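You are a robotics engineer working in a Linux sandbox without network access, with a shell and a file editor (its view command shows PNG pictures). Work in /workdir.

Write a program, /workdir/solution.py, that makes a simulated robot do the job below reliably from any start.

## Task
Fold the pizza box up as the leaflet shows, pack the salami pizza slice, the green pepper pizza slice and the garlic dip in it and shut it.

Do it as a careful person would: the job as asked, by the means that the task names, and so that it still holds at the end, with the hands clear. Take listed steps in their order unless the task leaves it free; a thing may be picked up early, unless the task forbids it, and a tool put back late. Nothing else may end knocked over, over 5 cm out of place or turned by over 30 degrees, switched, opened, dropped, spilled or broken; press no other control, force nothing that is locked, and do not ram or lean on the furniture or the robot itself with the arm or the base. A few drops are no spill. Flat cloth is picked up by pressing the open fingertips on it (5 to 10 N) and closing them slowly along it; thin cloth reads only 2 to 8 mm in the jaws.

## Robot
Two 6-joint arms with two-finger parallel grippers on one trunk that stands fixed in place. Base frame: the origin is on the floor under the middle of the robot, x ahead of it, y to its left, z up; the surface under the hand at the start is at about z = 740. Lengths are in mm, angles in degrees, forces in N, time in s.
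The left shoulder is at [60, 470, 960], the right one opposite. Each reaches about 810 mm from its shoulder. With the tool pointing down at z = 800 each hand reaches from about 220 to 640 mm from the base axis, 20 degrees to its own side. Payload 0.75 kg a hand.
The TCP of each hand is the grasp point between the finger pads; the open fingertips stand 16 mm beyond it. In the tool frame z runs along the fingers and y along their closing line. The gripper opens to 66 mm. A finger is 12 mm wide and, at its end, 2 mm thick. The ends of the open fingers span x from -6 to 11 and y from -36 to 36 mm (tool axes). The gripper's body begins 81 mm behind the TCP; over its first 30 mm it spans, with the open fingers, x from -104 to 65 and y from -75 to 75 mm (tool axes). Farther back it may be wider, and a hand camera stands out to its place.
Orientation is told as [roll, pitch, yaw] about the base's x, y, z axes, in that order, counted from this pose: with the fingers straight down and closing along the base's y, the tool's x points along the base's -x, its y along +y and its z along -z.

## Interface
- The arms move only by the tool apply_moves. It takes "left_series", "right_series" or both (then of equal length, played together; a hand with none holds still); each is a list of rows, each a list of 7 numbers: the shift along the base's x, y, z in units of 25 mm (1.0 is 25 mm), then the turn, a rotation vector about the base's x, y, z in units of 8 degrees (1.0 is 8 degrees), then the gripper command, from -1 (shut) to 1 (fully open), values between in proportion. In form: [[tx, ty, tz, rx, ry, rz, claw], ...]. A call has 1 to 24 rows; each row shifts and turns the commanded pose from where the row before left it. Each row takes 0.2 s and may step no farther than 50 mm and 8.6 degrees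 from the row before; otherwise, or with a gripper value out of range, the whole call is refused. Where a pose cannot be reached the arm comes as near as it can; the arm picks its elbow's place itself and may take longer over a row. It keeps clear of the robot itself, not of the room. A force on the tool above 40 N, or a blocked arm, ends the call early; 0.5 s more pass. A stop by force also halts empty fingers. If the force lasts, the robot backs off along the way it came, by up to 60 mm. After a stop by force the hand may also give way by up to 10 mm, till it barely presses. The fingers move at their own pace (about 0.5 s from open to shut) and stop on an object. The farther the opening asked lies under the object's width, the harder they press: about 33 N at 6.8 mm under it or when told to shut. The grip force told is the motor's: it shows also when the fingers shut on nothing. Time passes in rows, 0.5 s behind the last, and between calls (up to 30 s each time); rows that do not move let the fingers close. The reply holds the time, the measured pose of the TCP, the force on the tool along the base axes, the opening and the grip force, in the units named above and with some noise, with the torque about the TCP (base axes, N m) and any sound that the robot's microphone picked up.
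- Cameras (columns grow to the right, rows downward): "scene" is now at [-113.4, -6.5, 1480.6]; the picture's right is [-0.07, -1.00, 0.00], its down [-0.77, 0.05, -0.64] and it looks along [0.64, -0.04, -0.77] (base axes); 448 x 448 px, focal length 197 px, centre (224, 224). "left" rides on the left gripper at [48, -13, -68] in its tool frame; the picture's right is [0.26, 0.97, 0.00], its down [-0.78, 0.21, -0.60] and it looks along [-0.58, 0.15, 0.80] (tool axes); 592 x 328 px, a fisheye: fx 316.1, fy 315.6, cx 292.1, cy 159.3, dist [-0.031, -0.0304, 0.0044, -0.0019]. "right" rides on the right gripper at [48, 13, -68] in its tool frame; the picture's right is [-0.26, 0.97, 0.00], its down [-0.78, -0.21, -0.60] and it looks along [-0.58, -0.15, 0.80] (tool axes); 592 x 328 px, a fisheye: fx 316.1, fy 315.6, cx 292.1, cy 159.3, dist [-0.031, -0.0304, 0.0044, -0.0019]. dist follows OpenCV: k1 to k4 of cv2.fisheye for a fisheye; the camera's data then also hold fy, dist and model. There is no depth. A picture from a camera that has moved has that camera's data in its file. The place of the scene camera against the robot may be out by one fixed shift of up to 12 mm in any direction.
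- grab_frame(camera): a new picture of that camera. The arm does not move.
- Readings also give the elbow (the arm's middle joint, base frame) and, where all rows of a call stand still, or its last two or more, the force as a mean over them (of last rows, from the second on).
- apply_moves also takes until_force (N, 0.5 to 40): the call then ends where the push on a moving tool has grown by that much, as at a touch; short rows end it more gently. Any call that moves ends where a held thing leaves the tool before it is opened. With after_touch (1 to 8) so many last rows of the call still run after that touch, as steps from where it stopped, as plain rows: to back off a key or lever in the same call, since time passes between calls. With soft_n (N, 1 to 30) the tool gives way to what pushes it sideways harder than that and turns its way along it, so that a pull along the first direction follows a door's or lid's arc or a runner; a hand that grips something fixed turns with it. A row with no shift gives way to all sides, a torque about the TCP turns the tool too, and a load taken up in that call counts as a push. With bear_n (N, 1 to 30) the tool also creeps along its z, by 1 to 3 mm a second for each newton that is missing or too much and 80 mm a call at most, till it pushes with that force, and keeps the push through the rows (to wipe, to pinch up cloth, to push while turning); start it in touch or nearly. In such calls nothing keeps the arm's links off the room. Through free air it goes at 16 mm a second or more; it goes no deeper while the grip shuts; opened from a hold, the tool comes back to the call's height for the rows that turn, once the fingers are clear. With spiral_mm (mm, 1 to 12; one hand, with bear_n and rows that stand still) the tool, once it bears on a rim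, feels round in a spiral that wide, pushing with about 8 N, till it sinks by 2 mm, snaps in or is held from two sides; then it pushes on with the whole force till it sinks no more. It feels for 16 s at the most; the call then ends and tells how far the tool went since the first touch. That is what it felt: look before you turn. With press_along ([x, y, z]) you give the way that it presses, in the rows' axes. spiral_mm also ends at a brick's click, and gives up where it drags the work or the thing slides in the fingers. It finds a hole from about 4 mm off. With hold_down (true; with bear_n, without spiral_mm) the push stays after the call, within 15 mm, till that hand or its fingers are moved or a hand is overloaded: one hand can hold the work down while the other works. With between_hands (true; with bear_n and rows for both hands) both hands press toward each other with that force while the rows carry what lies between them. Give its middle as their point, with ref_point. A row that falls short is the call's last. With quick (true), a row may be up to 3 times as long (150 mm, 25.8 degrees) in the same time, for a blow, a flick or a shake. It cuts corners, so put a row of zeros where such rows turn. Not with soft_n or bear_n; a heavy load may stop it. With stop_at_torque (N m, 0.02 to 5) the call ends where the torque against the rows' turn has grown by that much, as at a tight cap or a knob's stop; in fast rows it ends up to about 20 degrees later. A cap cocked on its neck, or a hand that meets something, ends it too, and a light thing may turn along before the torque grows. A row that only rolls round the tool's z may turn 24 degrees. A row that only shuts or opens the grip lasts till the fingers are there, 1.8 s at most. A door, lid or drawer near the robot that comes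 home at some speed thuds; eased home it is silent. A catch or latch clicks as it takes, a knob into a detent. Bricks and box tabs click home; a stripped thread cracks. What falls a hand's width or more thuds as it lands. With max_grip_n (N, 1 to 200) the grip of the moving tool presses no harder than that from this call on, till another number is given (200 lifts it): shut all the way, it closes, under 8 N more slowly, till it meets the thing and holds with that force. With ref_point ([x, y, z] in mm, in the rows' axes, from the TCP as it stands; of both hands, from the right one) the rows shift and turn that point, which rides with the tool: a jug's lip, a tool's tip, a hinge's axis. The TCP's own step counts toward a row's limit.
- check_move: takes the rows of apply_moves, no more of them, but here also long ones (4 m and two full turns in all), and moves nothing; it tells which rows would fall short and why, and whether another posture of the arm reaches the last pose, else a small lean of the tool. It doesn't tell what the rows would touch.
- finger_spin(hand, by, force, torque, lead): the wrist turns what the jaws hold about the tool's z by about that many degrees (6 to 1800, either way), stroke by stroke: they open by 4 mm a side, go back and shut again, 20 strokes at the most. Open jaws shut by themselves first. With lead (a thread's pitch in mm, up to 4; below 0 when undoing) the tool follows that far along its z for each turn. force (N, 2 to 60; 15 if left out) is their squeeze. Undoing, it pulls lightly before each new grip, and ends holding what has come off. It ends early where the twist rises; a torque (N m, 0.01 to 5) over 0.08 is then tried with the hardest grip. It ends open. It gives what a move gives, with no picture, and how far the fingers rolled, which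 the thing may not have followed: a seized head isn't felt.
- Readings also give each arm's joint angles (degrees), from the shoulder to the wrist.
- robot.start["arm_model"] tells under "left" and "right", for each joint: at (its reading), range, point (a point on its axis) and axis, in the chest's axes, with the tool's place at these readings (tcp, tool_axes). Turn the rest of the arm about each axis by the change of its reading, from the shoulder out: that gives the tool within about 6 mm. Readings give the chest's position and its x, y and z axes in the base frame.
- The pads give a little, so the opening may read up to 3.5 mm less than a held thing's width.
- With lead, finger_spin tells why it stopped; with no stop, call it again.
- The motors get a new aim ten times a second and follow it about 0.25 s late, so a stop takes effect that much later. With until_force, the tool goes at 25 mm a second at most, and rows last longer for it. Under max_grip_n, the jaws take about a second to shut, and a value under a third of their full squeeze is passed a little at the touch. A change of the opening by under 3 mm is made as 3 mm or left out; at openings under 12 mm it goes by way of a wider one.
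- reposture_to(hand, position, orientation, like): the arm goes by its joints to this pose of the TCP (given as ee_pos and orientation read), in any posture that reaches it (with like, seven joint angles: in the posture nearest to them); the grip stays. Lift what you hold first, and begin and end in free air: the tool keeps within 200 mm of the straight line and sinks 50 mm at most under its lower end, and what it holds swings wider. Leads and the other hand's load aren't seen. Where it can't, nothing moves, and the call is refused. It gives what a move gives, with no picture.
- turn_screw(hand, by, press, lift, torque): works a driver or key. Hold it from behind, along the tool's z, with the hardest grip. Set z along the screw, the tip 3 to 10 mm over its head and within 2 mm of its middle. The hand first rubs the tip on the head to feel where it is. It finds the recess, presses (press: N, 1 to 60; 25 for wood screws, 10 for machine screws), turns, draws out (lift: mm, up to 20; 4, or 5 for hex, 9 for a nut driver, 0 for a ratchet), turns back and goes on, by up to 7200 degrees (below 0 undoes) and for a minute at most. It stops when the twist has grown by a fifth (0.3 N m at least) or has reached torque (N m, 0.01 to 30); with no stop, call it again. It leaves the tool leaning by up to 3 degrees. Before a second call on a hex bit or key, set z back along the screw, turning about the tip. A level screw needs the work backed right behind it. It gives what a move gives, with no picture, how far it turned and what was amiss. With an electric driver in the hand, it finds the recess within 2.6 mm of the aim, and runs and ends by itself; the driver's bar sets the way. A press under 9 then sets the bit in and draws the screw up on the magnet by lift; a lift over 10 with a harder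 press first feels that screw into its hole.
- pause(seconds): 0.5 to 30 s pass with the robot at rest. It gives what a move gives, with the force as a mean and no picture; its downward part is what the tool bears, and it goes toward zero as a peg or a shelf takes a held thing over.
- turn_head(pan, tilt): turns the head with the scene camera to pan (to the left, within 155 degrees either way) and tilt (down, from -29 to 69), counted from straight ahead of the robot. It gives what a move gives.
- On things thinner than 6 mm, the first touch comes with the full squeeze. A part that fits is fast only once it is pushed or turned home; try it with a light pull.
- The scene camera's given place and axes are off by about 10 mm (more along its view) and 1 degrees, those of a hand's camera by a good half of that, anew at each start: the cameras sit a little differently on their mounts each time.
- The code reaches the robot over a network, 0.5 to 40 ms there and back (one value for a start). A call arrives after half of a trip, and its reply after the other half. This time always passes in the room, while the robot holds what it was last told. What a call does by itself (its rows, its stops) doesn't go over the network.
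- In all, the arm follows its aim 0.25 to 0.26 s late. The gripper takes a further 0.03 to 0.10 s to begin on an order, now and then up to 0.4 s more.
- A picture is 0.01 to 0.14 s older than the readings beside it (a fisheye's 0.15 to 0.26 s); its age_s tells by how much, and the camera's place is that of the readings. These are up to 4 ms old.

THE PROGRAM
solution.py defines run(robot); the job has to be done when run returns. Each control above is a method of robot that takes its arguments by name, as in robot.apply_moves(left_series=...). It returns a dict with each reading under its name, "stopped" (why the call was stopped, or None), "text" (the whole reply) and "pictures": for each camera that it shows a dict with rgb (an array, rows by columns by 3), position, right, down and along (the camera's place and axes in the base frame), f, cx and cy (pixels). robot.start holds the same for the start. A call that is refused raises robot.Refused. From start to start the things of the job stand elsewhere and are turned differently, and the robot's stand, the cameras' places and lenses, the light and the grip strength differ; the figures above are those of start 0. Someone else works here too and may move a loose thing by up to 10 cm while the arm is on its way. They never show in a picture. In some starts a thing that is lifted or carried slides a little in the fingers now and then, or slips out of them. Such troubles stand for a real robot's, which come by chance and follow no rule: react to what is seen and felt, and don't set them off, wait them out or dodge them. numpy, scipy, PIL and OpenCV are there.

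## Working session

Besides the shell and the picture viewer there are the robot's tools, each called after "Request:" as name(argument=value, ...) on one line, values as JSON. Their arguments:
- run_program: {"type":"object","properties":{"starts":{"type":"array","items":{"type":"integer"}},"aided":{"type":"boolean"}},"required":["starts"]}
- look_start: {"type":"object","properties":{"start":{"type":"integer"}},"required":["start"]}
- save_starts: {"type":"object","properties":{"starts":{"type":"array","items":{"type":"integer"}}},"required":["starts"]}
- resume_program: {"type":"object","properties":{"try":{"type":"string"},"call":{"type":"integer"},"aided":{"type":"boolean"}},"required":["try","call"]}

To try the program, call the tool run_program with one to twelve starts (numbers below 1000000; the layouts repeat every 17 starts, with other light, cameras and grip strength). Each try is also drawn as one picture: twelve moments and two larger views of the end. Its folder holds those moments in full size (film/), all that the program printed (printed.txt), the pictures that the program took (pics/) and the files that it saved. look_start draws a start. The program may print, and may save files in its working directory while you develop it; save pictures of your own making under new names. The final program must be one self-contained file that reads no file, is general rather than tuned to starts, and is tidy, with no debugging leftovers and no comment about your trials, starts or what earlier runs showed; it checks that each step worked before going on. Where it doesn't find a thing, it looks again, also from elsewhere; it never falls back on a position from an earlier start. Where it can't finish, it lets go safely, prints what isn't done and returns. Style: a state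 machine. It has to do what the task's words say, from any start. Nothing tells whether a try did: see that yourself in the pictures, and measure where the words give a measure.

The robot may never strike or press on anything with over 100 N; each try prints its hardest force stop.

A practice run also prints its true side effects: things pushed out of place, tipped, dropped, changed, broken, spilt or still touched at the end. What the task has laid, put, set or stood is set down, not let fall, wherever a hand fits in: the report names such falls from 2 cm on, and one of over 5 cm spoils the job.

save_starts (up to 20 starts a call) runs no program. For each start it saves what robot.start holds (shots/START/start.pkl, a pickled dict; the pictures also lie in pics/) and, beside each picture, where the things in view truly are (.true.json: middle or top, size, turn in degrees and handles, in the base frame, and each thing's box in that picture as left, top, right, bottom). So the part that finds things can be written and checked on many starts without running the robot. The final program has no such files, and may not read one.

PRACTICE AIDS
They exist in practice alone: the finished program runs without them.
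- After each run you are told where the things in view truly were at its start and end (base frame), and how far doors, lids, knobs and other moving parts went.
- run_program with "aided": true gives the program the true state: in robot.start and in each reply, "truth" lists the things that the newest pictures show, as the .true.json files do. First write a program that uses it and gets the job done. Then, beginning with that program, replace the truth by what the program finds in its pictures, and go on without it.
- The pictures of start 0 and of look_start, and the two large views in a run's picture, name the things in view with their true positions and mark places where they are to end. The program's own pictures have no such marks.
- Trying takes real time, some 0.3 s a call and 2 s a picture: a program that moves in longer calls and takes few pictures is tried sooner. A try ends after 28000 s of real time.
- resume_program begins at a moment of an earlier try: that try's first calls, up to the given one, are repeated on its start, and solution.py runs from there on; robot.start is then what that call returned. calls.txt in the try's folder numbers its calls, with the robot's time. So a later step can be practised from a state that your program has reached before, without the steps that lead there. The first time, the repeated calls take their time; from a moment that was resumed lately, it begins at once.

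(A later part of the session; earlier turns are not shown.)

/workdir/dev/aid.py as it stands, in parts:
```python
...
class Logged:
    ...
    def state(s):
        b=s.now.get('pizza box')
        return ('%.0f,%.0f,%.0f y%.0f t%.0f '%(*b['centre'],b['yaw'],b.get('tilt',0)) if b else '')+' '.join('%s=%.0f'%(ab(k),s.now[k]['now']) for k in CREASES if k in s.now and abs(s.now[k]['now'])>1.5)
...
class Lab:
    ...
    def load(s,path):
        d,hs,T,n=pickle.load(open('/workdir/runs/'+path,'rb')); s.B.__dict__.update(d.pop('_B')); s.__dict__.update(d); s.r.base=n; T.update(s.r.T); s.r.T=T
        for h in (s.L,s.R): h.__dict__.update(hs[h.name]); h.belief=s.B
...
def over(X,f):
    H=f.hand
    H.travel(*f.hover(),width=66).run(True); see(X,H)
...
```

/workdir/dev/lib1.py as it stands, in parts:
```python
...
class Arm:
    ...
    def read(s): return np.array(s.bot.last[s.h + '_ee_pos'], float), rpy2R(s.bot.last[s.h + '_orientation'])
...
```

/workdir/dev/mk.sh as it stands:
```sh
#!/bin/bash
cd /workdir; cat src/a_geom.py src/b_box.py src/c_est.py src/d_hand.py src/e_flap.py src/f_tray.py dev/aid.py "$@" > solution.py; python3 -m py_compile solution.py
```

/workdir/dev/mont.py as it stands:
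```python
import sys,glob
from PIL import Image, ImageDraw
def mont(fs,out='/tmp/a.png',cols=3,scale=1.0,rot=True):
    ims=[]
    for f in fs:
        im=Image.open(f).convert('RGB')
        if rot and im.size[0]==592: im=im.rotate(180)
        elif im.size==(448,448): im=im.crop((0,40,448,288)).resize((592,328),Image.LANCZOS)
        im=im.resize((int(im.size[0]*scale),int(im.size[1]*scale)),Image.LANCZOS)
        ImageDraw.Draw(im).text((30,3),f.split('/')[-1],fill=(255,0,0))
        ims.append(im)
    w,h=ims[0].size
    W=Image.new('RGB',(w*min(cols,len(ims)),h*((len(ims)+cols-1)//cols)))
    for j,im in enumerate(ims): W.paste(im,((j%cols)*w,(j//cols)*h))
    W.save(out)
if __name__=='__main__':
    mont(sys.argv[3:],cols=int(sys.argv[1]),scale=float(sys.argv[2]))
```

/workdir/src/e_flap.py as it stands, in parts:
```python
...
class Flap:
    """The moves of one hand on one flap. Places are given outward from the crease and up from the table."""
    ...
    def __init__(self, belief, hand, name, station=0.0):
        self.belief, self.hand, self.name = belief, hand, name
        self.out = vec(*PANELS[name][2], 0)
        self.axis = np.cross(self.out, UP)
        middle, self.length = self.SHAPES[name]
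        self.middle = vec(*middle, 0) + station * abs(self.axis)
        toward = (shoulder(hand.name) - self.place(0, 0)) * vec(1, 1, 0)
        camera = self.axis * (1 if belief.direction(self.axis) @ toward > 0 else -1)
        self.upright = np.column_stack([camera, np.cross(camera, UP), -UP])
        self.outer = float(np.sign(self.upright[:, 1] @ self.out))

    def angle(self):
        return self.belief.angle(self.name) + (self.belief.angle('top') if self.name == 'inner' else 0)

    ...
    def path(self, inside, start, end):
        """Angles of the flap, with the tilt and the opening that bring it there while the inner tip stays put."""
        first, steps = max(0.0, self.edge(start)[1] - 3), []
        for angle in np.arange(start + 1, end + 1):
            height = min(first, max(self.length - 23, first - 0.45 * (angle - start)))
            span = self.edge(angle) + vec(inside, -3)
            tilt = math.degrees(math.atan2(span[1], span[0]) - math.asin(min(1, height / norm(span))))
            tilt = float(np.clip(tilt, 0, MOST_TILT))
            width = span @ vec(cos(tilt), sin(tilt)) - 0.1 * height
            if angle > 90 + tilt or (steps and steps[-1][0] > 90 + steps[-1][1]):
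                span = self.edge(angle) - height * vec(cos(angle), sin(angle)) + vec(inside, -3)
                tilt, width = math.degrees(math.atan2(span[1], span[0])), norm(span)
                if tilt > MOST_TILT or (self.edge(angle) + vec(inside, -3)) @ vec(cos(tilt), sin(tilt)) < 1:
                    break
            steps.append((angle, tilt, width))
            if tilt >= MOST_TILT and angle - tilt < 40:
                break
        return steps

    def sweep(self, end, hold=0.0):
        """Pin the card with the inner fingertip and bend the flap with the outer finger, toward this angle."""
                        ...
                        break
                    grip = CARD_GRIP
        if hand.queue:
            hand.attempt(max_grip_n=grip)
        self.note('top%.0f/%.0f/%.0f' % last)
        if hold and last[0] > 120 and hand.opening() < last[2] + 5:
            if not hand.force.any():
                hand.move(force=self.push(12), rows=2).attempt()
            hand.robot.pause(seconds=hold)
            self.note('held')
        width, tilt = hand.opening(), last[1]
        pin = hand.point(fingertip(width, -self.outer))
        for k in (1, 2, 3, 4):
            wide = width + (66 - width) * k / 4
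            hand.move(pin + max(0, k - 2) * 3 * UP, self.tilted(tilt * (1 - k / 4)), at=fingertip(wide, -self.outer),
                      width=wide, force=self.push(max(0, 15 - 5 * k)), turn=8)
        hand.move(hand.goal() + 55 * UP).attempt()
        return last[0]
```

Request:
resume_program(try="028_start15", call=179, aided=true)

```text
start 15: the program ran to its end; ended at 338 s after 28 calls; force stops 3, the hardest at 49 N; side effects: none; picture: runs/029_start15/film.png
truly, at the start (base frame, mm): pizza box middle [409.0, -217.0, 741.0], turned -8.0 degrees; salami pizza slice middle [542.0, 241.0, 761.0], turned -90.0 degrees; pizza box inside top [409.0, -216.0, 743.0], turned -8.0 degrees; green pepper pizza slice middle [455.0, 239.0, 761.0], turned 90.0 degrees; garlic dip middle [360.0, 240.0, 764.0], turned -90.0 degrees; pizza serving board middle [450.0, 240.0, 746.0], turned -90.0 degrees; pizza box left back ear middle [316.0, -86.0, 741.0], turned to 0.0 degrees (shut 90.0, open 0.0); pizza box lid flap middle [458.0, 113.0, 741.0], turned to 0.0 degrees (shut 90.0, open 0.0); pizza box left lid wing middle [343.0, 26.0, 741.0], turned to 0.0 degrees (shut 90.0, open 0.0); pizza box left side middle [299.0, -201.0, 741.0], turned to 0.0 degrees (shut 90.0, open 0.0); pizza box back wall middle [426.0, -102.0, 741.0], turned to -0.0 degrees (shut 90.0, open 0.0); pizza box lid middle [442.0, 8.0, 741.0], turned to 0.0 degrees (shut 90.0, open 0.0); pizza box right lid wing middle [543.0, -4.0, 741.0], turned to 0.0 degrees (shut 90.0, open 0.0); pizza box left front ear middle [282.0, -317.0, 741.0], turned to -0.0 degrees (shut 90.0, open 0.0); pizza box right back ear middle [536.0, -119.0, 741.0], turned to 0.0 degrees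 (shut 90.0, open 0.0); pizza box front wall middle [392.0, -332.0, 741.0], turned to -0.0 degrees (shut 90.0, open 0.0)
truly, at the end (base frame, mm): pizza box middle [402.0, -251.0, 742.0], turned -10.0 degrees; salami pizza slice middle [542.0, 241.0, 761.0], turned -90.0 degrees; pizza box inside top [403.0, -249.0, 743.0], turned -10.0 degrees; green pepper pizza slice middle [455.0, 239.0, 761.0], turned 90.0 degrees; garlic dip middle [360.0, 240.0, 764.0], turned -90.0 degrees; pizza box lid middle [441.0, -27.0, 741.0], turned to 0.0 degrees (shut 90.0, open 0.0); pizza box lid flap middle [459.0, 78.0, 742.0], turned to 0.1 degrees (shut 90.0, open 0.0); pizza box inner wall middle [383.0, -362.0, 804.0], turned to 75.6 degrees (shut 90.0, open 0.0); pizza box wall top middle [381.0, -374.0, 782.0], turned to 1.5 degrees (shut 90.0, open 0.0); pizza box right lid wing middle [541.0, -41.0, 742.0], turned to 0.1 degrees (shut 90.0, open 0.0); pizza box left lid wing middle [342.0, -7.0, 742.0], turned to 0.1 degrees (shut 90.0, open 0.0); pizza box front wall middle [384.0, -357.0, 760.0], turned to 49.9 degrees (shut 90.0, open 0.0); pizza box left front ear middle [321.0, -332.0, 773.0], turned to 79.9 degrees (shut 90.0, open 0.0); pizza box right front ear middle [449.0, -354.0, 771.0], turned to 79.8 degrees (shut 90.0, open 0.0); pizza box back wall middle [422.0, -136.0, 741.0], turned to -0.0 degrees (shut 90.0, open 0.0); pizza box left side middle [310.0, -235.0, 765.0], turned to 72.7 degrees (shut 90.0, open 0.0)
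truly, parts that move: pizza box left back ear turns from 90 (shut) to 0 (open) degrees: 0 at the start, -1.2 to 156.9 on the way, 80.8 at the end; pizza box lid flap turns from 90 (shut) to 0 (open) degrees: 0 at the start, 0 to 0.2 on the way, 0.1 at the end; pizza box left lid wing turns from 90 (shut) to 0 (open) degrees: 0 at the start, 0 to 0.1 on the way, 0.1 at the end; pizza box left side turns from 90 (shut) to 0 (open) degrees: 0 at the start, 0 to 77.9 on the way, 72.7 at the end; pizza box back wall turns from 90 (shut) to 0 (open) degrees: -0 at the start, -0.4 to -0 on the way, -0 at the end; pizza box lid turns from 90 (shut) to 0 (open) degrees: 0 at the start, -0.1 to 0.3 on the way, 0 at the end; pizza box right lid wing turns from 90 (shut) to 0 (open) degrees: 0 at the start, 0 to 0.1 on the way, 0.1 at the end; pizza box left front ear turns from 90 (shut) to 0 (open) degrees: -0 at the start, -1.7 to 155 on the way, 79.9 at the end
pin p0,299,5 F3,-3,26 w0/26 398,-275,742 y-10 t0 in=75 si+=77 fe+=79 fe-=79
wall p2,-153,23 F-2,-2,3 w2/20 398,-275,742 y-10 t0 in=75 si+=77 fe+=79 si-=71 fe-=79
up p2,-134,45 F-2,-9,2 w2/20 397,-274,748 y-10 t4 fr=8 to=4 in=105 si+=77 fe+=79 si-=71 fe-=79
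up p2,-103,66 F-2,-9,4 w2/21 397,-274,741 y-10 t0 fr=60 to=3 in=72 si+=76 fe+=80 si-=71 fe-=79
up p1,-78,73 F-1,-7,2 w2/20 397,-274,742 y-10 t0 fr=86 in=48 si+=75 fe+=88 si-=70 fe-=89
up p1,-66,74 F-4,-12,4 w2/21 397,-274,743 y-10 t1 fr=98 in=40 si+=74 fe+=127 si-=69 fe-=115
up p1,-110,70 F3,3,-2 w2/21 397,-274,742 y-10 t0 fr=59 in=57 si+=74 fe+=80 si-=68 fe-=80
397,-274,741 y-10 t0 fr=47 in=60 si+=74 fe+=80 fe-=80
CK g 194
roll p-3,-80,73 F-3,-3,2 w66/0 397,-274,741 y-10 t0 fr=67 to=2 in=83 si+=74 fe+=81 si-=68 fe-=80
roll p-1,-54,63 F-1,-2,5 w66/0 397,-274,741 y-10 t0 fr=86 to=2 in=84 si+=74 fe+=100 si-=71 fe-=111
roll p-0,-45,54 F-6,2,22 w52/2 397,-274,741 y-10 t0 fr=95 to=6 in=83 si+=79 fe+=114 si-=78 fe-=128
stopped: stopped in row 4 (right hand): the force on the tool passed 
roll p3,-72,56 F1,-1,1 w38/0 398,-273,742 y-10 t0 fr=91 to=4 in=87 si+=79 fe+=97 si-=78 fe-=118
stopped: stopped in row 4 (right hand): the force on the tool passed 
roll p4,-74,57 F-2,-2,2 w29/0 399,-268,741 y-10 t0 fr=89 to=4 in=87 si+=78 fe+=95 si-=77 fe-=111
stopped: stopped in row 4 (right hand): the force on the tool passed 
roll p6,-73,58 F-1,-2,5 w12/0 401,-259,741 y-10 t0 fr=85 to=4 in=88 si+=78 fe+=88 si-=77 fe-=99
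squeezed p6,-73,58 F-1,-1,17 w0/26 401,-259,742 y-10 t0 fr=78 to=4 in=92 si+=78 fe+=87 si-=77 fe-=92
402,-251,742 y-10 t0 fr=50 in=76 fe+=80 si-=73 fe-=80
CK h 207
```

```bash
cd /workdir; python3 - <<'E'
import pickle
for run,a in (('028',45),('029',0)):
    L=pickle.load(open('runs/%s_start15/log.pkl'%run,'rb'))
    for i,(n,kw,r) in enumerate(L):
        if n!='apply_moves' or i<a: continue
        t=r.get('truth'); t=(t['things'] if isinstance(t,dict) else t) or []
        d={x['name'][10:]:x.get('now') for x in t}
        s=[d.get(k) for k in ('front wall','wall top','inner wall','left side','right side')]
        if i==a or s!=last: print(run,i,s,r['right_opening'],r['right_wrist_force'],r['right_moment'])
        last=s
E
python3 dev/mont.py 2 1 $(ls runs/029_start15/pics/*right.png | tail -2)
```

```text
Traceback (most recent call last):
  File "<stdin>", line 9, in <module>
NameError: name 'last' is not defined. Did you mean: 'list'?
```

View /tmp/a.png

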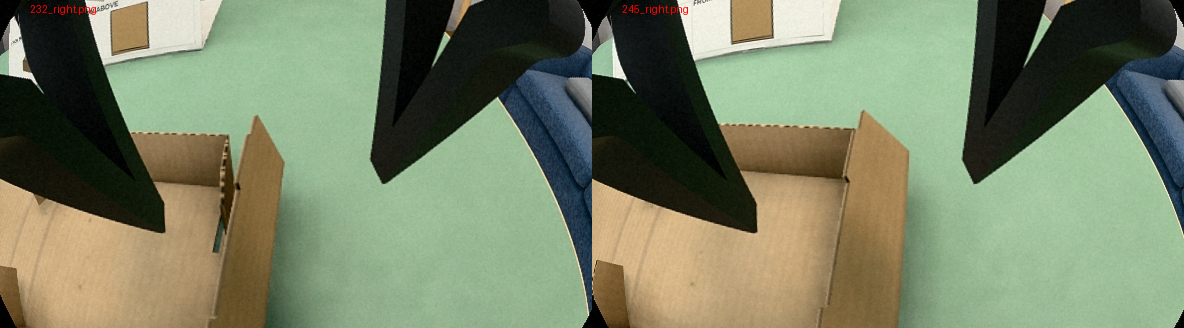

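```bash
cd /workdir; cat > dev/angs.py <<'E'
import pickle,sys
L=pickle.load(open(sys.argv[1]+'/log.pkl','rb')); a=int(sys.argv[2]); keys=sys.argv[3].split(','); last=None
for i,(n,kw,r) in enumerate(L):
    if n not in('apply_moves','pause') or i<a: continue
    t=r.get('truth'); t=(t['things'] if isinstance(t,dict) else t) or []
    d={x['name'][10:]:x.get('now') for x in t}
    s=[d.get(k) for k in keys]
    if s!=last: print(i,s,r['right_opening'],r['right_wrist_force'],r['right_moment'])
    last=s
E
python3 dev/angs.py runs/028_start15 56 "front wall,wall top,inner wall"; echo;  python3 dev/angs.py runs/029_start15 0 "front wall,wall top,inner wall,left side,right side"
```

```text
56 [0.3, -0.0, -0.0] 65.7 [4.3, 1.2, -2.3] [0.03, 0.05, -0.12]
63 [-0.0, 0.3, -0.0] 55.9 [-0.6, -4.7, 9.5] [0.32, 0.04, -0.06]
64 [-0.1, 4.7, 42.9] 47.9 [-3.3, -6.6, 21.5] [0.28, -0.04, -0.01]
65 [-0.0, 0.5, 16.8] 63.8 [-1.0, -0.3, -3.3] [-0.03, -0.04, -0.02]
73 [-0.0, 0.5, 16.9] 60.8 [-2.1, -7.3, 18.4] [0.35, -0.29, -0.08]
74 [-0.1, 2.4, 59.2] 41.4 [-3.5, -6.5, 16.2] [0.06, 0.12, 0.02]
75 [-0.1, 0.1, 28.9] 65.7 [-0.5, 0.8, -3.7] [-0.02, -0.03, -0.04]
82 [-0.0, 0.3, 29.4] 59.7 [-3.2, -6.4, 22.8] [0.48, -0.04, 0.01]
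83 [-0.0, 12.1, 94.0] 33.8 [-1.4, -4.5, 16.8] [0.24, -0.03, -0.01]
84 [-0.0, 9.6, 104.5] 27.4 [-3.4, -3.8, 20.5] [0.13, 0.13, 0.14]
85 [-0.1, 8.7, 121.0] 16.0 [-2.4, -4.9, 23.6] [0.14, 0.13, 0.13]
86 [-0.0, -0.3, 141.8] 3.4 [-6.1, -9.2, 29.2] [-0.42, 0.1, 0.3]
87 [-0.0, 1.4, 74.9] 66.1 [0.3, -0.1, -3.8] [-0.04, -0.04, -0.01]

1 [-0.0, 1.4, 74.9, None, 76.7] 66.1 [-0.1, -0.5, -3.1] [0.05, -0.11, 0.08]
3 [-0.0, 1.4, 74.8, None, 76.7] 66.1 [0.4, -1.5, -4.4] [-0.03, -0.08, 0.09]
5 [-0.0, 1.4, 74.8, 71.0, 76.7] 36.1 [1.3, 0.1, 1.7] [-0.04, 0.07, -0.01]
6 [-0.0, 1.3, 74.9, 71.0, 76.7] 2.3 [-2.3, -2.1, 2.8] [0.06, 0.12, 0.15]
7 [8.0, 4.5, 104.9, 71.0, 76.7] 2.3 [-4.1, -8.8, 2.0] [-0.11, 0.04, 0.18]
8 [60.5, 3.0, 71.5, 71.0, 76.2] 2.3 [-3.3, -8.1, 4.1] [-0.08, 0.21, -0.02]
9 [86.5, 0.5, 48.3, 69.9, 75.1] 2.3 [-2.4, -6.8, 1.8] [-0.11, -0.01, 0.04]
10 [97.7, -0.0, 40.1, 69.4, 74.1] 2.3 [-6.0, -10.9, 3.7] [-0.26, -0.04, 0.24]
11 [59.3, 0.0, 57.0, 68.5, 73.7] 2.3 [3.0, 2.3, -2.2] [-0.15, -0.11, 0.07]
12 [46.9, 0.0, 60.0, 68.5, 73.7] 36.1 [0.3, -0.2, -3.8] [0.0, -0.12, -0.02]
13 [46.9, 0.0, 60.0, None, 73.7] 66.1 [5.9, 1.0, -1.3] [-0.05, 0.04, -0.07]
19 [66.6, 1.9, 82.6, 68.5, 73.7] 65.7 [-3.6, -2.2, 1.8] [-0.02, -0.11, 0.1]
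20 [85.7, 2.3, 84.4, 70.6, 74.4] 66.1 [-1.2, -1.7, 5.3] [0.1, 0.08, 0.08]
21 [94.7, 5.8, 82.9, 77.6, 78.7] 51.7 [-5.2, 2.9, 22.3] [0.61, 0.18, 0.23]
22 [90.6, 4.4, 87.2, 77.9, 78.7] 38.4 [0.4, -1.2, 1.1] [-0.16, 0.09, -0.01]
23 [89.4, 4.2, 87.1, 77.4, 78.5] 29.3 [-2.1, -1.3, 2.1] [0.01, 0.12, 0.01]
24 [85.1, 3.9, 87.9, 76.8, 78.3] 12.5 [-1.3, -2.2, 4.9] [-0.1, 0.16, 0.02]
25 [78.4, 3.8, 91.7, 76.9, 78.3] 0.0 [-1.5, -1.2, 17.1] [0.04, 0.17, -0.03]
26 [49.9, 1.5, 75.7, None, 78.1] 30.0 [-0.1, -0.8, -3.5] [0.05, -0.04, 0.07]
27 [49.9, 1.5, 75.6, 72.7, None] 65.7 [-0.9, 0.0, -3.5] [0.03, -0.06, -0.11]
```

```bash
cd /workdir; sed -i 's/max(self.length - 23, first/max(self.length - self.lever, first/; s/        self.out = vec(\*PANELS\[name\]\[2\], 0)/        self.lever = 23\n&/' src/e_flap.py
python3 - <<'E'
s=open('/workdir/src/e_flap.py').read()
s=s.replace("            hand.robot.pause(seconds=hold)\n","            for _ in range(math.ceil(hold / 30)):\n                hand.reply = hand.robot.pause(seconds=hold / math.ceil(hold / 30))\n")
open('/workdir/src/e_flap.py','w').write(s)
E
cat > dev/e24.py <<'E'
def main(X):
    X.load('025_start15/ck_b.pkl'); A=X.R; B=X.B
    f=Flap(B,A,'side+',10); f.lever=32
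    for end,hold in ((134,150),(150,0),(150,20),(160,20)):
        over(X,f); print('RES',X.r.state())
        if f.angle()>93: break
        f.sweep(end,hold)
    over(X,f); print('RES',X.r.state())
E
dev/mk.sh dev/e24.py
```

```text
(no output)
```

Request:
resume_program(try="025_start15", call=43, aided=true)

```text
start 15: the program ran to its end; ended at 331 s after 50 calls; force stops 0; side effects: none; picture: runs/030_start15/film.png
truly, at the start (base frame, mm): pizza box middle [409.0, -217.0, 741.0], turned -8.0 degrees; salami pizza slice middle [542.0, 241.0, 761.0], turned -90.0 degrees; pizza box inside top [409.0, -216.0, 743.0], turned -8.0 degrees; green pepper pizza slice middle [455.0, 239.0, 761.0], turned 90.0 degrees; garlic dip middle [360.0, 240.0, 764.0], turned -90.0 degrees; pizza serving board middle [450.0, 240.0, 746.0], turned -90.0 degrees; pizza box left back ear middle [316.0, -86.0, 741.0], turned to 0.0 degrees (shut 90.0, open 0.0); pizza box lid flap middle [458.0, 113.0, 741.0], turned to 0.0 degrees (shut 90.0, open 0.0); pizza box left lid wing middle [343.0, 26.0, 741.0], turned to 0.0 degrees (shut 90.0, open 0.0); pizza box left side middle [299.0, -201.0, 741.0], turned to 0.0 degrees (shut 90.0, open 0.0); pizza box back wall middle [426.0, -102.0, 741.0], turned to -0.0 degrees (shut 90.0, open 0.0); pizza box lid middle [442.0, 8.0, 741.0], turned to 0.0 degrees (shut 90.0, open 0.0); pizza box right lid wing middle [543.0, -4.0, 741.0], turned to 0.0 degrees (shut 90.0, open 0.0); pizza box left front ear middle [282.0, -317.0, 741.0], turned to -0.0 degrees (shut 90.0, open 0.0); pizza box right back ear middle [536.0, -119.0, 741.0], turned to 0.0 degrees (shut 90.0, open 0.0); pizza box front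 wall middle [392.0, -332.0, 741.0], turned to -0.0 degrees (shut 90.0, open 0.0)
truly, at the end (base frame, mm): pizza box middle [297.0, -251.0, 741.0], turned -14.0 degrees; salami pizza slice middle [542.0, 241.0, 761.0], turned -90.0 degrees; pizza box inside top [298.0, -249.0, 743.0], turned -14.0 degrees; green pepper pizza slice middle [455.0, 239.0, 761.0], turned 90.0 degrees; garlic dip middle [360.0, 240.0, 764.0], turned -90.0 degrees; pizza box right side middle [384.0, -273.0, 766.0], turned to 82.1 degrees (shut 90.0, open 0.0); pizza box right back ear middle [413.0, -161.0, 766.0], turned to -0.5 degrees (shut 90.0, open 0.0); pizza box right front ear middle [355.0, -387.0, 766.0], turned to -0.5 degrees (shut 90.0, open 0.0); pizza box back wall middle [326.0, -138.0, 742.0], turned to 0.0 degrees (shut 90.0, open 0.0); pizza box front wall middle [268.0, -363.0, 742.0], turned to 0.1 degrees (shut 90.0, open 0.0); pizza box wall top middle [261.0, -390.0, 742.0], turned to -0.0 degrees (shut 90.0, open 0.0); pizza box right lid wing middle [453.0, -53.0, 742.0], turned to 0.0 degrees (shut 90.0, open 0.0); pizza box inner wall middle [254.0, -417.0, 742.0], turned to -0.0 degrees (shut 90.0, open 0.0); pizza box left side middle [189.0, -223.0, 742.0], turned to 0.1 degrees (shut 90.0, open 0.0); pizza box lid middle [354.0, -31.0, 742.0], turned to -0.1 degrees (shut 90.0, open 0.0); pizza box left back ear middle [219.0, -111.0, 742.0], turned to 0.1 degrees (shut 90.0, open 0.0)
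truly, parts that move: pizza box left back ear turns from 90 (shut) to 0 (open) degrees: 0 at the start, 0 to 0.1 on the way, 0.1 at the end; pizza box lid flap turns from 90 (shut) to 0 (open) degrees: 0 at the start, 0 to 0 on the way, 0 at the end; pizza box left lid wing turns from 90 (shut) to 0 (open) degrees: 0 at the start, 0 to 0 on the way, 0 at the end; pizza box left side turns from 90 (shut) to 0 (open) degrees: 0 at the start, 0 to 0.1 on the way, 0.1 at the end; pizza box back wall turns from 90 (shut) to 0 (open) degrees: -0 at the start, -0 to -0 on the way, 0 at the end; pizza box lid turns from 90 (shut) to 0 (open) degrees: 0 at the start, -0.1 to 0 on the way, -0.1 at the end; pizza box right lid wing turns from 90 (shut) to 0 (open) degrees: 0 at the start, 0 to 0.1 on the way, 0 at the end; pizza box left front ear turns from 90 (shut) to 0 (open) degrees: -0 at the start, -0 to 0.2 on the way, 0.1 at the end
RES 365,-263,742 y-11 t0 si+=78
pinch i-53,1 o3,0 F11,8 w57/0 a82 | top135/31/38 i-53,2 o-24,20 F24,4 w34/0 a132 | held i-54,2 o-25,20 F26,2 w34/0 a132 | RES 350,-261,742 y-12 t0 si+=78
pinch i-52,1 o4,0 F12,8 w57/0 a80 | top151/32/29 i-50,3 o-27,17 F11,2 w27/5 a140 | RES 335,-259,742 y-13 t0 si+=80
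pinch i-52,1 o3,0 F12,8 w55/0 a82 | top151/32/29 i-50,3 o-28,17 F8,5 w26/4 a138 | held i-50,3 o-28,16 F9,3 w26/4 a139 | RES 320,-254,742 y-15 t0 si+=82
pinch i-53,1 o1,0 F9,8 w54/2 a89 | top160/26/25 i-52,4 o-32,14 F12,1 w22/4 a138 | held i-52,4 o-32,14 F12,2 w22/4 a138 | RES 297,-251,741 y-14 t0 si+=82
```

```bash
cd /workdir; ls; ls src dev runs | head -120; wc -l src/*.py dev/aid.py
```

```text
__pycache__
dev
pics
runs
shots
solution.py
src
start0
dev:
aid.py
an1.py
an10.py
an11.py
an12.py
an13.py
an14.py
an15.py
an16.py
an2.py
an3.py
an4.py
an5.py
an6.py
an7.py
an8.py
an9.py
angs.py
base0.py
cal.pkl
chain.py
dump.py
e1.py
e10.py
e11.py
e12.py
e13.py
e14.py
e15.py
e16.py
e17.py
e18.py
e19.py
e2.py
e20.py
e21.py
e22.py
e23.py
e24.py
e3.py
e4.py
e5.py
e6.py
e7.py
e8.py
e9.py
flatfit.py
fold.py
kin.py
lib1.py
logger.py
mk.sh
mont.py
reach.py
sweep.py
t1.py

runs:
002_start2
003_start2
004_start3
005_start3
006_start14
006_start3
006_start9
007_start3
008_start3
009_start14
010_start14
011_start14
012_start14
013_start14
014_start14
015_start15
016_start15
017_start15
018_start15
019_start15
020_start15
021_start15
022_start15
023_start15
024_start15
025_start15
026_start15
027_start15
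028_start15
029_start15
030_start15

src:
a_geom.py
b_box.py
c_est.py
d_hand.py
e_flap.py
f_tray.py
  159 src/a_geom.py
   80 src/b_box.py
  244 src/c_est.py
  161 src/d_hand.py
  141 src/e_flap.py
  102 src/f_tray.py
   98 dev/aid.py
  985 total
```

```bash
cd /workdir; cat src/a_geom.py src/b_box.py
```

```text
import math

import cv2
import numpy as np
from scipy.ndimage import map_coordinates
from scipy.optimize import least_squares

# ---------------------------------------------------------------- geometry

TABLE = 740.0
UP = np.array([0.0, 0.0, 1.0])
DOWNWARD = np.diag([-1.0, 1.0, -1.0])


def vec(*values):
    return np.array(values, float)


def norm(v):
    return float(np.linalg.norm(v))


def unit(v):
    return v / (np.linalg.norm(v, axis=-1, keepdims=True) + 1e-12)


def cos(degrees):
    return math.cos(math.radians(degrees))


def sin(degrees):
    return math.sin(math.radians(degrees))


def wrap(degrees):
    return (degrees + 180.0) % 360.0 - 180.0


def rot(v):
    """Rotation matrix of a rotation vector in degrees."""
    return cv2.Rodrigues(np.radians(np.asarray(v, float)))[0]


def rotvec(R):
    return np.degrees(cv2.Rodrigues(np.ascontiguousarray(R))[0].ravel())


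def rot_z(a):
    c, s = cos(a), sin(a)
    return np.array([[c, -s, 0], [s, c, 0], [0, 0, 1.0]])


def rot_y(a):
    c, s = cos(a), sin(a)
    return np.array([[c, 0, s], [0, 1.0, 0], [-s, 0, c]])


def from_rpy(o):
    return rot_z(o[2]) @ rot_y(o[1]) @ rot([o[0], 0, 0]) @ DOWNWARD


class View:
    """A picture with the place and the lens of its camera."""

    def __init__(self, pic):
        self.rgb = pic['rgb']
        self.height, self.width = self.rgb.shape[:2]
        self.focal = vec(pic['f'], pic.get('fy', pic['f']))
        self.centre = vec(pic['cx'], pic['cy'])
        self.dist = pic['dist'] if pic.get('model') == 'fisheye' else None
        self.place = np.array(pic['position'], float)
        self.axes = np.array([pic['right'], pic['down'], pic['along']], float)
        self.colour = cv2.GaussianBlur(self.rgb.astype(np.float32), (0, 0), 0.8)
        red, green = self.colour[..., 0], self.colour[..., 1]
        self.warmth = (red - green) / (red + green + 10)
        self.light = self.colour.max(2)

    def bend(self, t):
        k, t2 = self.dist, t * t
        return t * (1 + t2 * (k[0] + t2 * (k[1] + t2 * (k[2] + t2 * k[3]))))

    def project(self, points):
        c = (np.asarray(points, float) - self.place) @ self.axes.T
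        if self.dist is None:
            scale = 1 / np.maximum(c[..., 2], 1e-3)
        else:
            r = np.hypot(c[..., 0], c[..., 1]) + 1e-9
            scale = self.bend(np.minimum(np.arctan2(r, c[..., 2]), 1.35)) / r
        return self.centre + self.focal * c[..., :2] * scale[..., None]

    def rays(self, pixels):
        xy = (np.asarray(pixels, float) - self.centre) / self.focal
        r = np.linalg.norm(xy, axis=-1, keepdims=True) + 1e-9
        if self.dist is None:
            t = np.arctan(r)
        else:
            t = r.copy()
            for _ in range(12):
                t = np.minimum(t + r - self.bend(t), 1.35)
        return np.concatenate([np.sin(t) * xy / r, np.cos(t)], -1) @ self.axes

    def on_level(self, pixels, z):
        d = self.rays(pixels)
        return self.place + d * ((z - self.place[2]) / np.minimum(d[..., 2:], -1e-3))

    def shows(self, pixels, margin=3):
        x, y = pixels[..., 0], pixels[..., 1]
        return (x > margin) & (x < self.width - margin) & (y > margin) & (y < self.height - margin)


def sample(image, pixels):
    return map_coordinates(image, [pixels[..., 1] - 0.5, pixels[..., 0] - 0.5], order=1, mode='constant')


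# ---------------------------------------------------------------- arm kinematics

SIDE = {'left': 1.0, 'right': -1.0}
JOINT_LOW = vec(-170, -100, 6, -170, -100, -170)
JOINT_HIGH = vec(170, 68, 172, 170, 122, 170)


def shoulder(hand):
    return vec(60, 470 * SIDE[hand], 960)


def links(hand, q):
    """Elbow, wrist, TCP and tool axes at six joint angles."""
    m = -SIDE[hand]
    R = rot_z(m * q[0]) @ rot_y(q[1])
    elbow = shoulder(hand) + R @ vec(60, 0, 300)
    R = R @ rot_y(q[2])
    wrist = elbow + 300 * R[:, 2]
    R = R @ rot_z(m * q[3]) @ rot_y(q[4]) @ rot_z(m * q[5])
    return elbow, wrist, wrist + 199.8 * R[:, 2], R


def forward(hand, q):
    return links(hand, q)[2:]


def inverse(hand, p, R, like=(0, 0, 90, 0, 90, 0)):
    """Joint angles for a pose of the TCP, or None beyond the arm's length."""
    m, upper, lower = -SIDE[hand], math.hypot(60, 300), 300.0
    w = p - 199.8 * R[:, 2] - shoulder(hand)
    d = norm(w)
    if not 60 < d < upper + lower:
        return None
    bend = math.acos((d * d - upper ** 2 - lower ** 2) / (2 * upper * lower))
    lean = math.atan2(math.hypot(w[0], w[1]), w[2]) - math.atan2(lower * math.sin(bend), upper + lower * math.cos(bend))
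    kink = math.atan2(60, 300)
    waist, a1, a2 = np.degrees([math.atan2(w[1], w[0]), lean - kink, bend + kink])
    M = (rot_z(waist) @ rot_y(a1 + a2)).T @ R
    a3, a4, a5 = np.degrees([math.atan2(M[1, 2], M[0, 2]), math.acos(min(1, max(-1, M[2, 2]))),
                             math.atan2(M[2, 1], -M[2, 0])])
    options = [wrap(vec(m * waist, a1, a2, m * (a3 + flip), sign * a4, m * (a5 + flip)))
               for flip, sign in ((0, 1), (180, -1))]
    return min(options, key=lambda q: abs(q[3] - like[3]) + 0.5 * abs(q[4] - like[4]))


# ---------------------------------------------------------------- the box

def rectangle(half_width, v0, v1):
    return [(-half_width, v0), (half_width, v0), (half_width, v1), (-half_width, v1)]


def blank_layout():
    """Panels of the flat blank: parent, a point of the crease, the way out from it, and the outline.

    The box frame has its origin in the middle of the base, v toward the lid and u to the far side.
    """
    panels = {'base': (None, (0, 0), (0, 0), rectangle(86.5, -91.5, 91.5)),
              'front': ('base', (0, -91.5), (0, -1), rectangle(88, -140.5, -91.5)),
              'top': ('front', (0, -140.5), (0, -1), rectangle(84, -147.5, -140.5)),
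              'inner': ('top', (0, -147.5), (0, -1), rectangle(84, -195.5, -147.5)),
              'back': ('base', (0, 91.5), (0, 1), rectangle(88, 91.5, 140.5)),
              'lid': ('back', (0, 140.5), (0, 1), rectangle(82, 140.5, 313.6)),
              'flap': ('lid', (0, 313.6), (0, 1), [(-77, 313.6), (77, 313.6), (65, 353.6), (-65, 353.6)])}
    for s, tag in ((1, '+'), (-1, '-')):
        def mirrored(points):
            return [(s * u, v) for u, v in points][::s]
        panels['side' + tag] = ('base', (s * 86.5, 0), (s, 0),
                                mirrored([(86.5, -88.3), (135.5, -88.3), (135.5, 88.3), (86.5, 88.3)]))
        panels['front ear' + tag] = ('side' + tag, (0, -88.3), (0, -1),
                                     mirrored([(90, -147.5), (124, -147.5), (134, -128), (134, -88.3), (90, -88.3)]))
        panels['back ear' + tag] = ('side' + tag, (0, 88.3), (0, 1),
                                    mirrored([(90, 88.3), (134, 88.3), (134, 125), (124, 143.5), (90, 143.5)]))
        panels['wing' + tag] = ('lid', (s * 82, 0), (s, 0),
                                mirrored([(82, 146), (100, 155), (113, 171), (122, 190), (122, 290), (82, 306)]))
    return panels


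PANELS = blank_layout()
CREASES = [name for name in PANELS if name != 'base']
HALF_CARD = 1.5


def outline_samples(spacing=6.0):
    points, normals, owners = [], [], []
    for index, (_, _, _, outline) in enumerate(PANELS.values()):
        corners = np.array(outline, float)
        for a, b in zip(corners, np.roll(corners, -1, 0)):
            along, count = unit(b - a), int(norm(b - a) / spacing)
            for k in range(count):
                points.append(np.r_[a + (b - a) * (k + 1) / (count + 1), 0])
                normals.append([along[1], -along[0], 0])
                owners.append(index)
    return np.array(points), np.array(normals), np.array(owners)


EDGE_POINTS, EDGE_NORMALS, EDGE_OWNERS = outline_samples()


def panel_frames(pose, angles):
    """Rotation and origin that carry each panel from the flat blank to where it is."""
    frames = {'base': (rot_z(pose[2]), vec(pose[0], pose[1], pose[3] + HALF_CARD))}
    for name, angle in zip(CREASES, angles):
        parent, point, out, _ = PANELS[name]
        R, origin = frames[parent]
        fold, point = rot(vec(out[1], -out[0], 0) * angle), vec(*point, 0)
        frames[name] = (R @ fold, origin + R @ (point - fold @ point))
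    return np.array([frames[n][0] for n in PANELS]), np.array([frames[n][1] for n in PANELS])


def card_depths(frames, place, rays, grow=0.0):
    """How far along each ray each panel is met; infinite where the ray misses it."""
    depths = np.full((len(PANELS), len(rays)), np.inf)
    for k, (R, origin, panel) in enumerate(zip(*frames, PANELS.values())):
        start, d = (place - origin) @ R, rays @ R
        corners = np.array(panel[3], float)
        along = unit(np.roll(corners, -1, 0) - corners)
        normals = np.c_[along[:, 1], -along[:, 0]]
        for level in (-HALF_CARD, 0, HALF_CARD):
            t = (level - start[2]) / np.where(abs(d[:, 2]) < 1e-6, 1e-6, d[:, 2])
            at = start[:2] + d[:, :2] * t[:, None]
            hit = ((at @ normals.T - (corners * normals).sum(1)).max(1) < grow) & (t > 0)
            depths[k, hit] = np.minimum(depths[k, hit], t[hit])
    return depths
```

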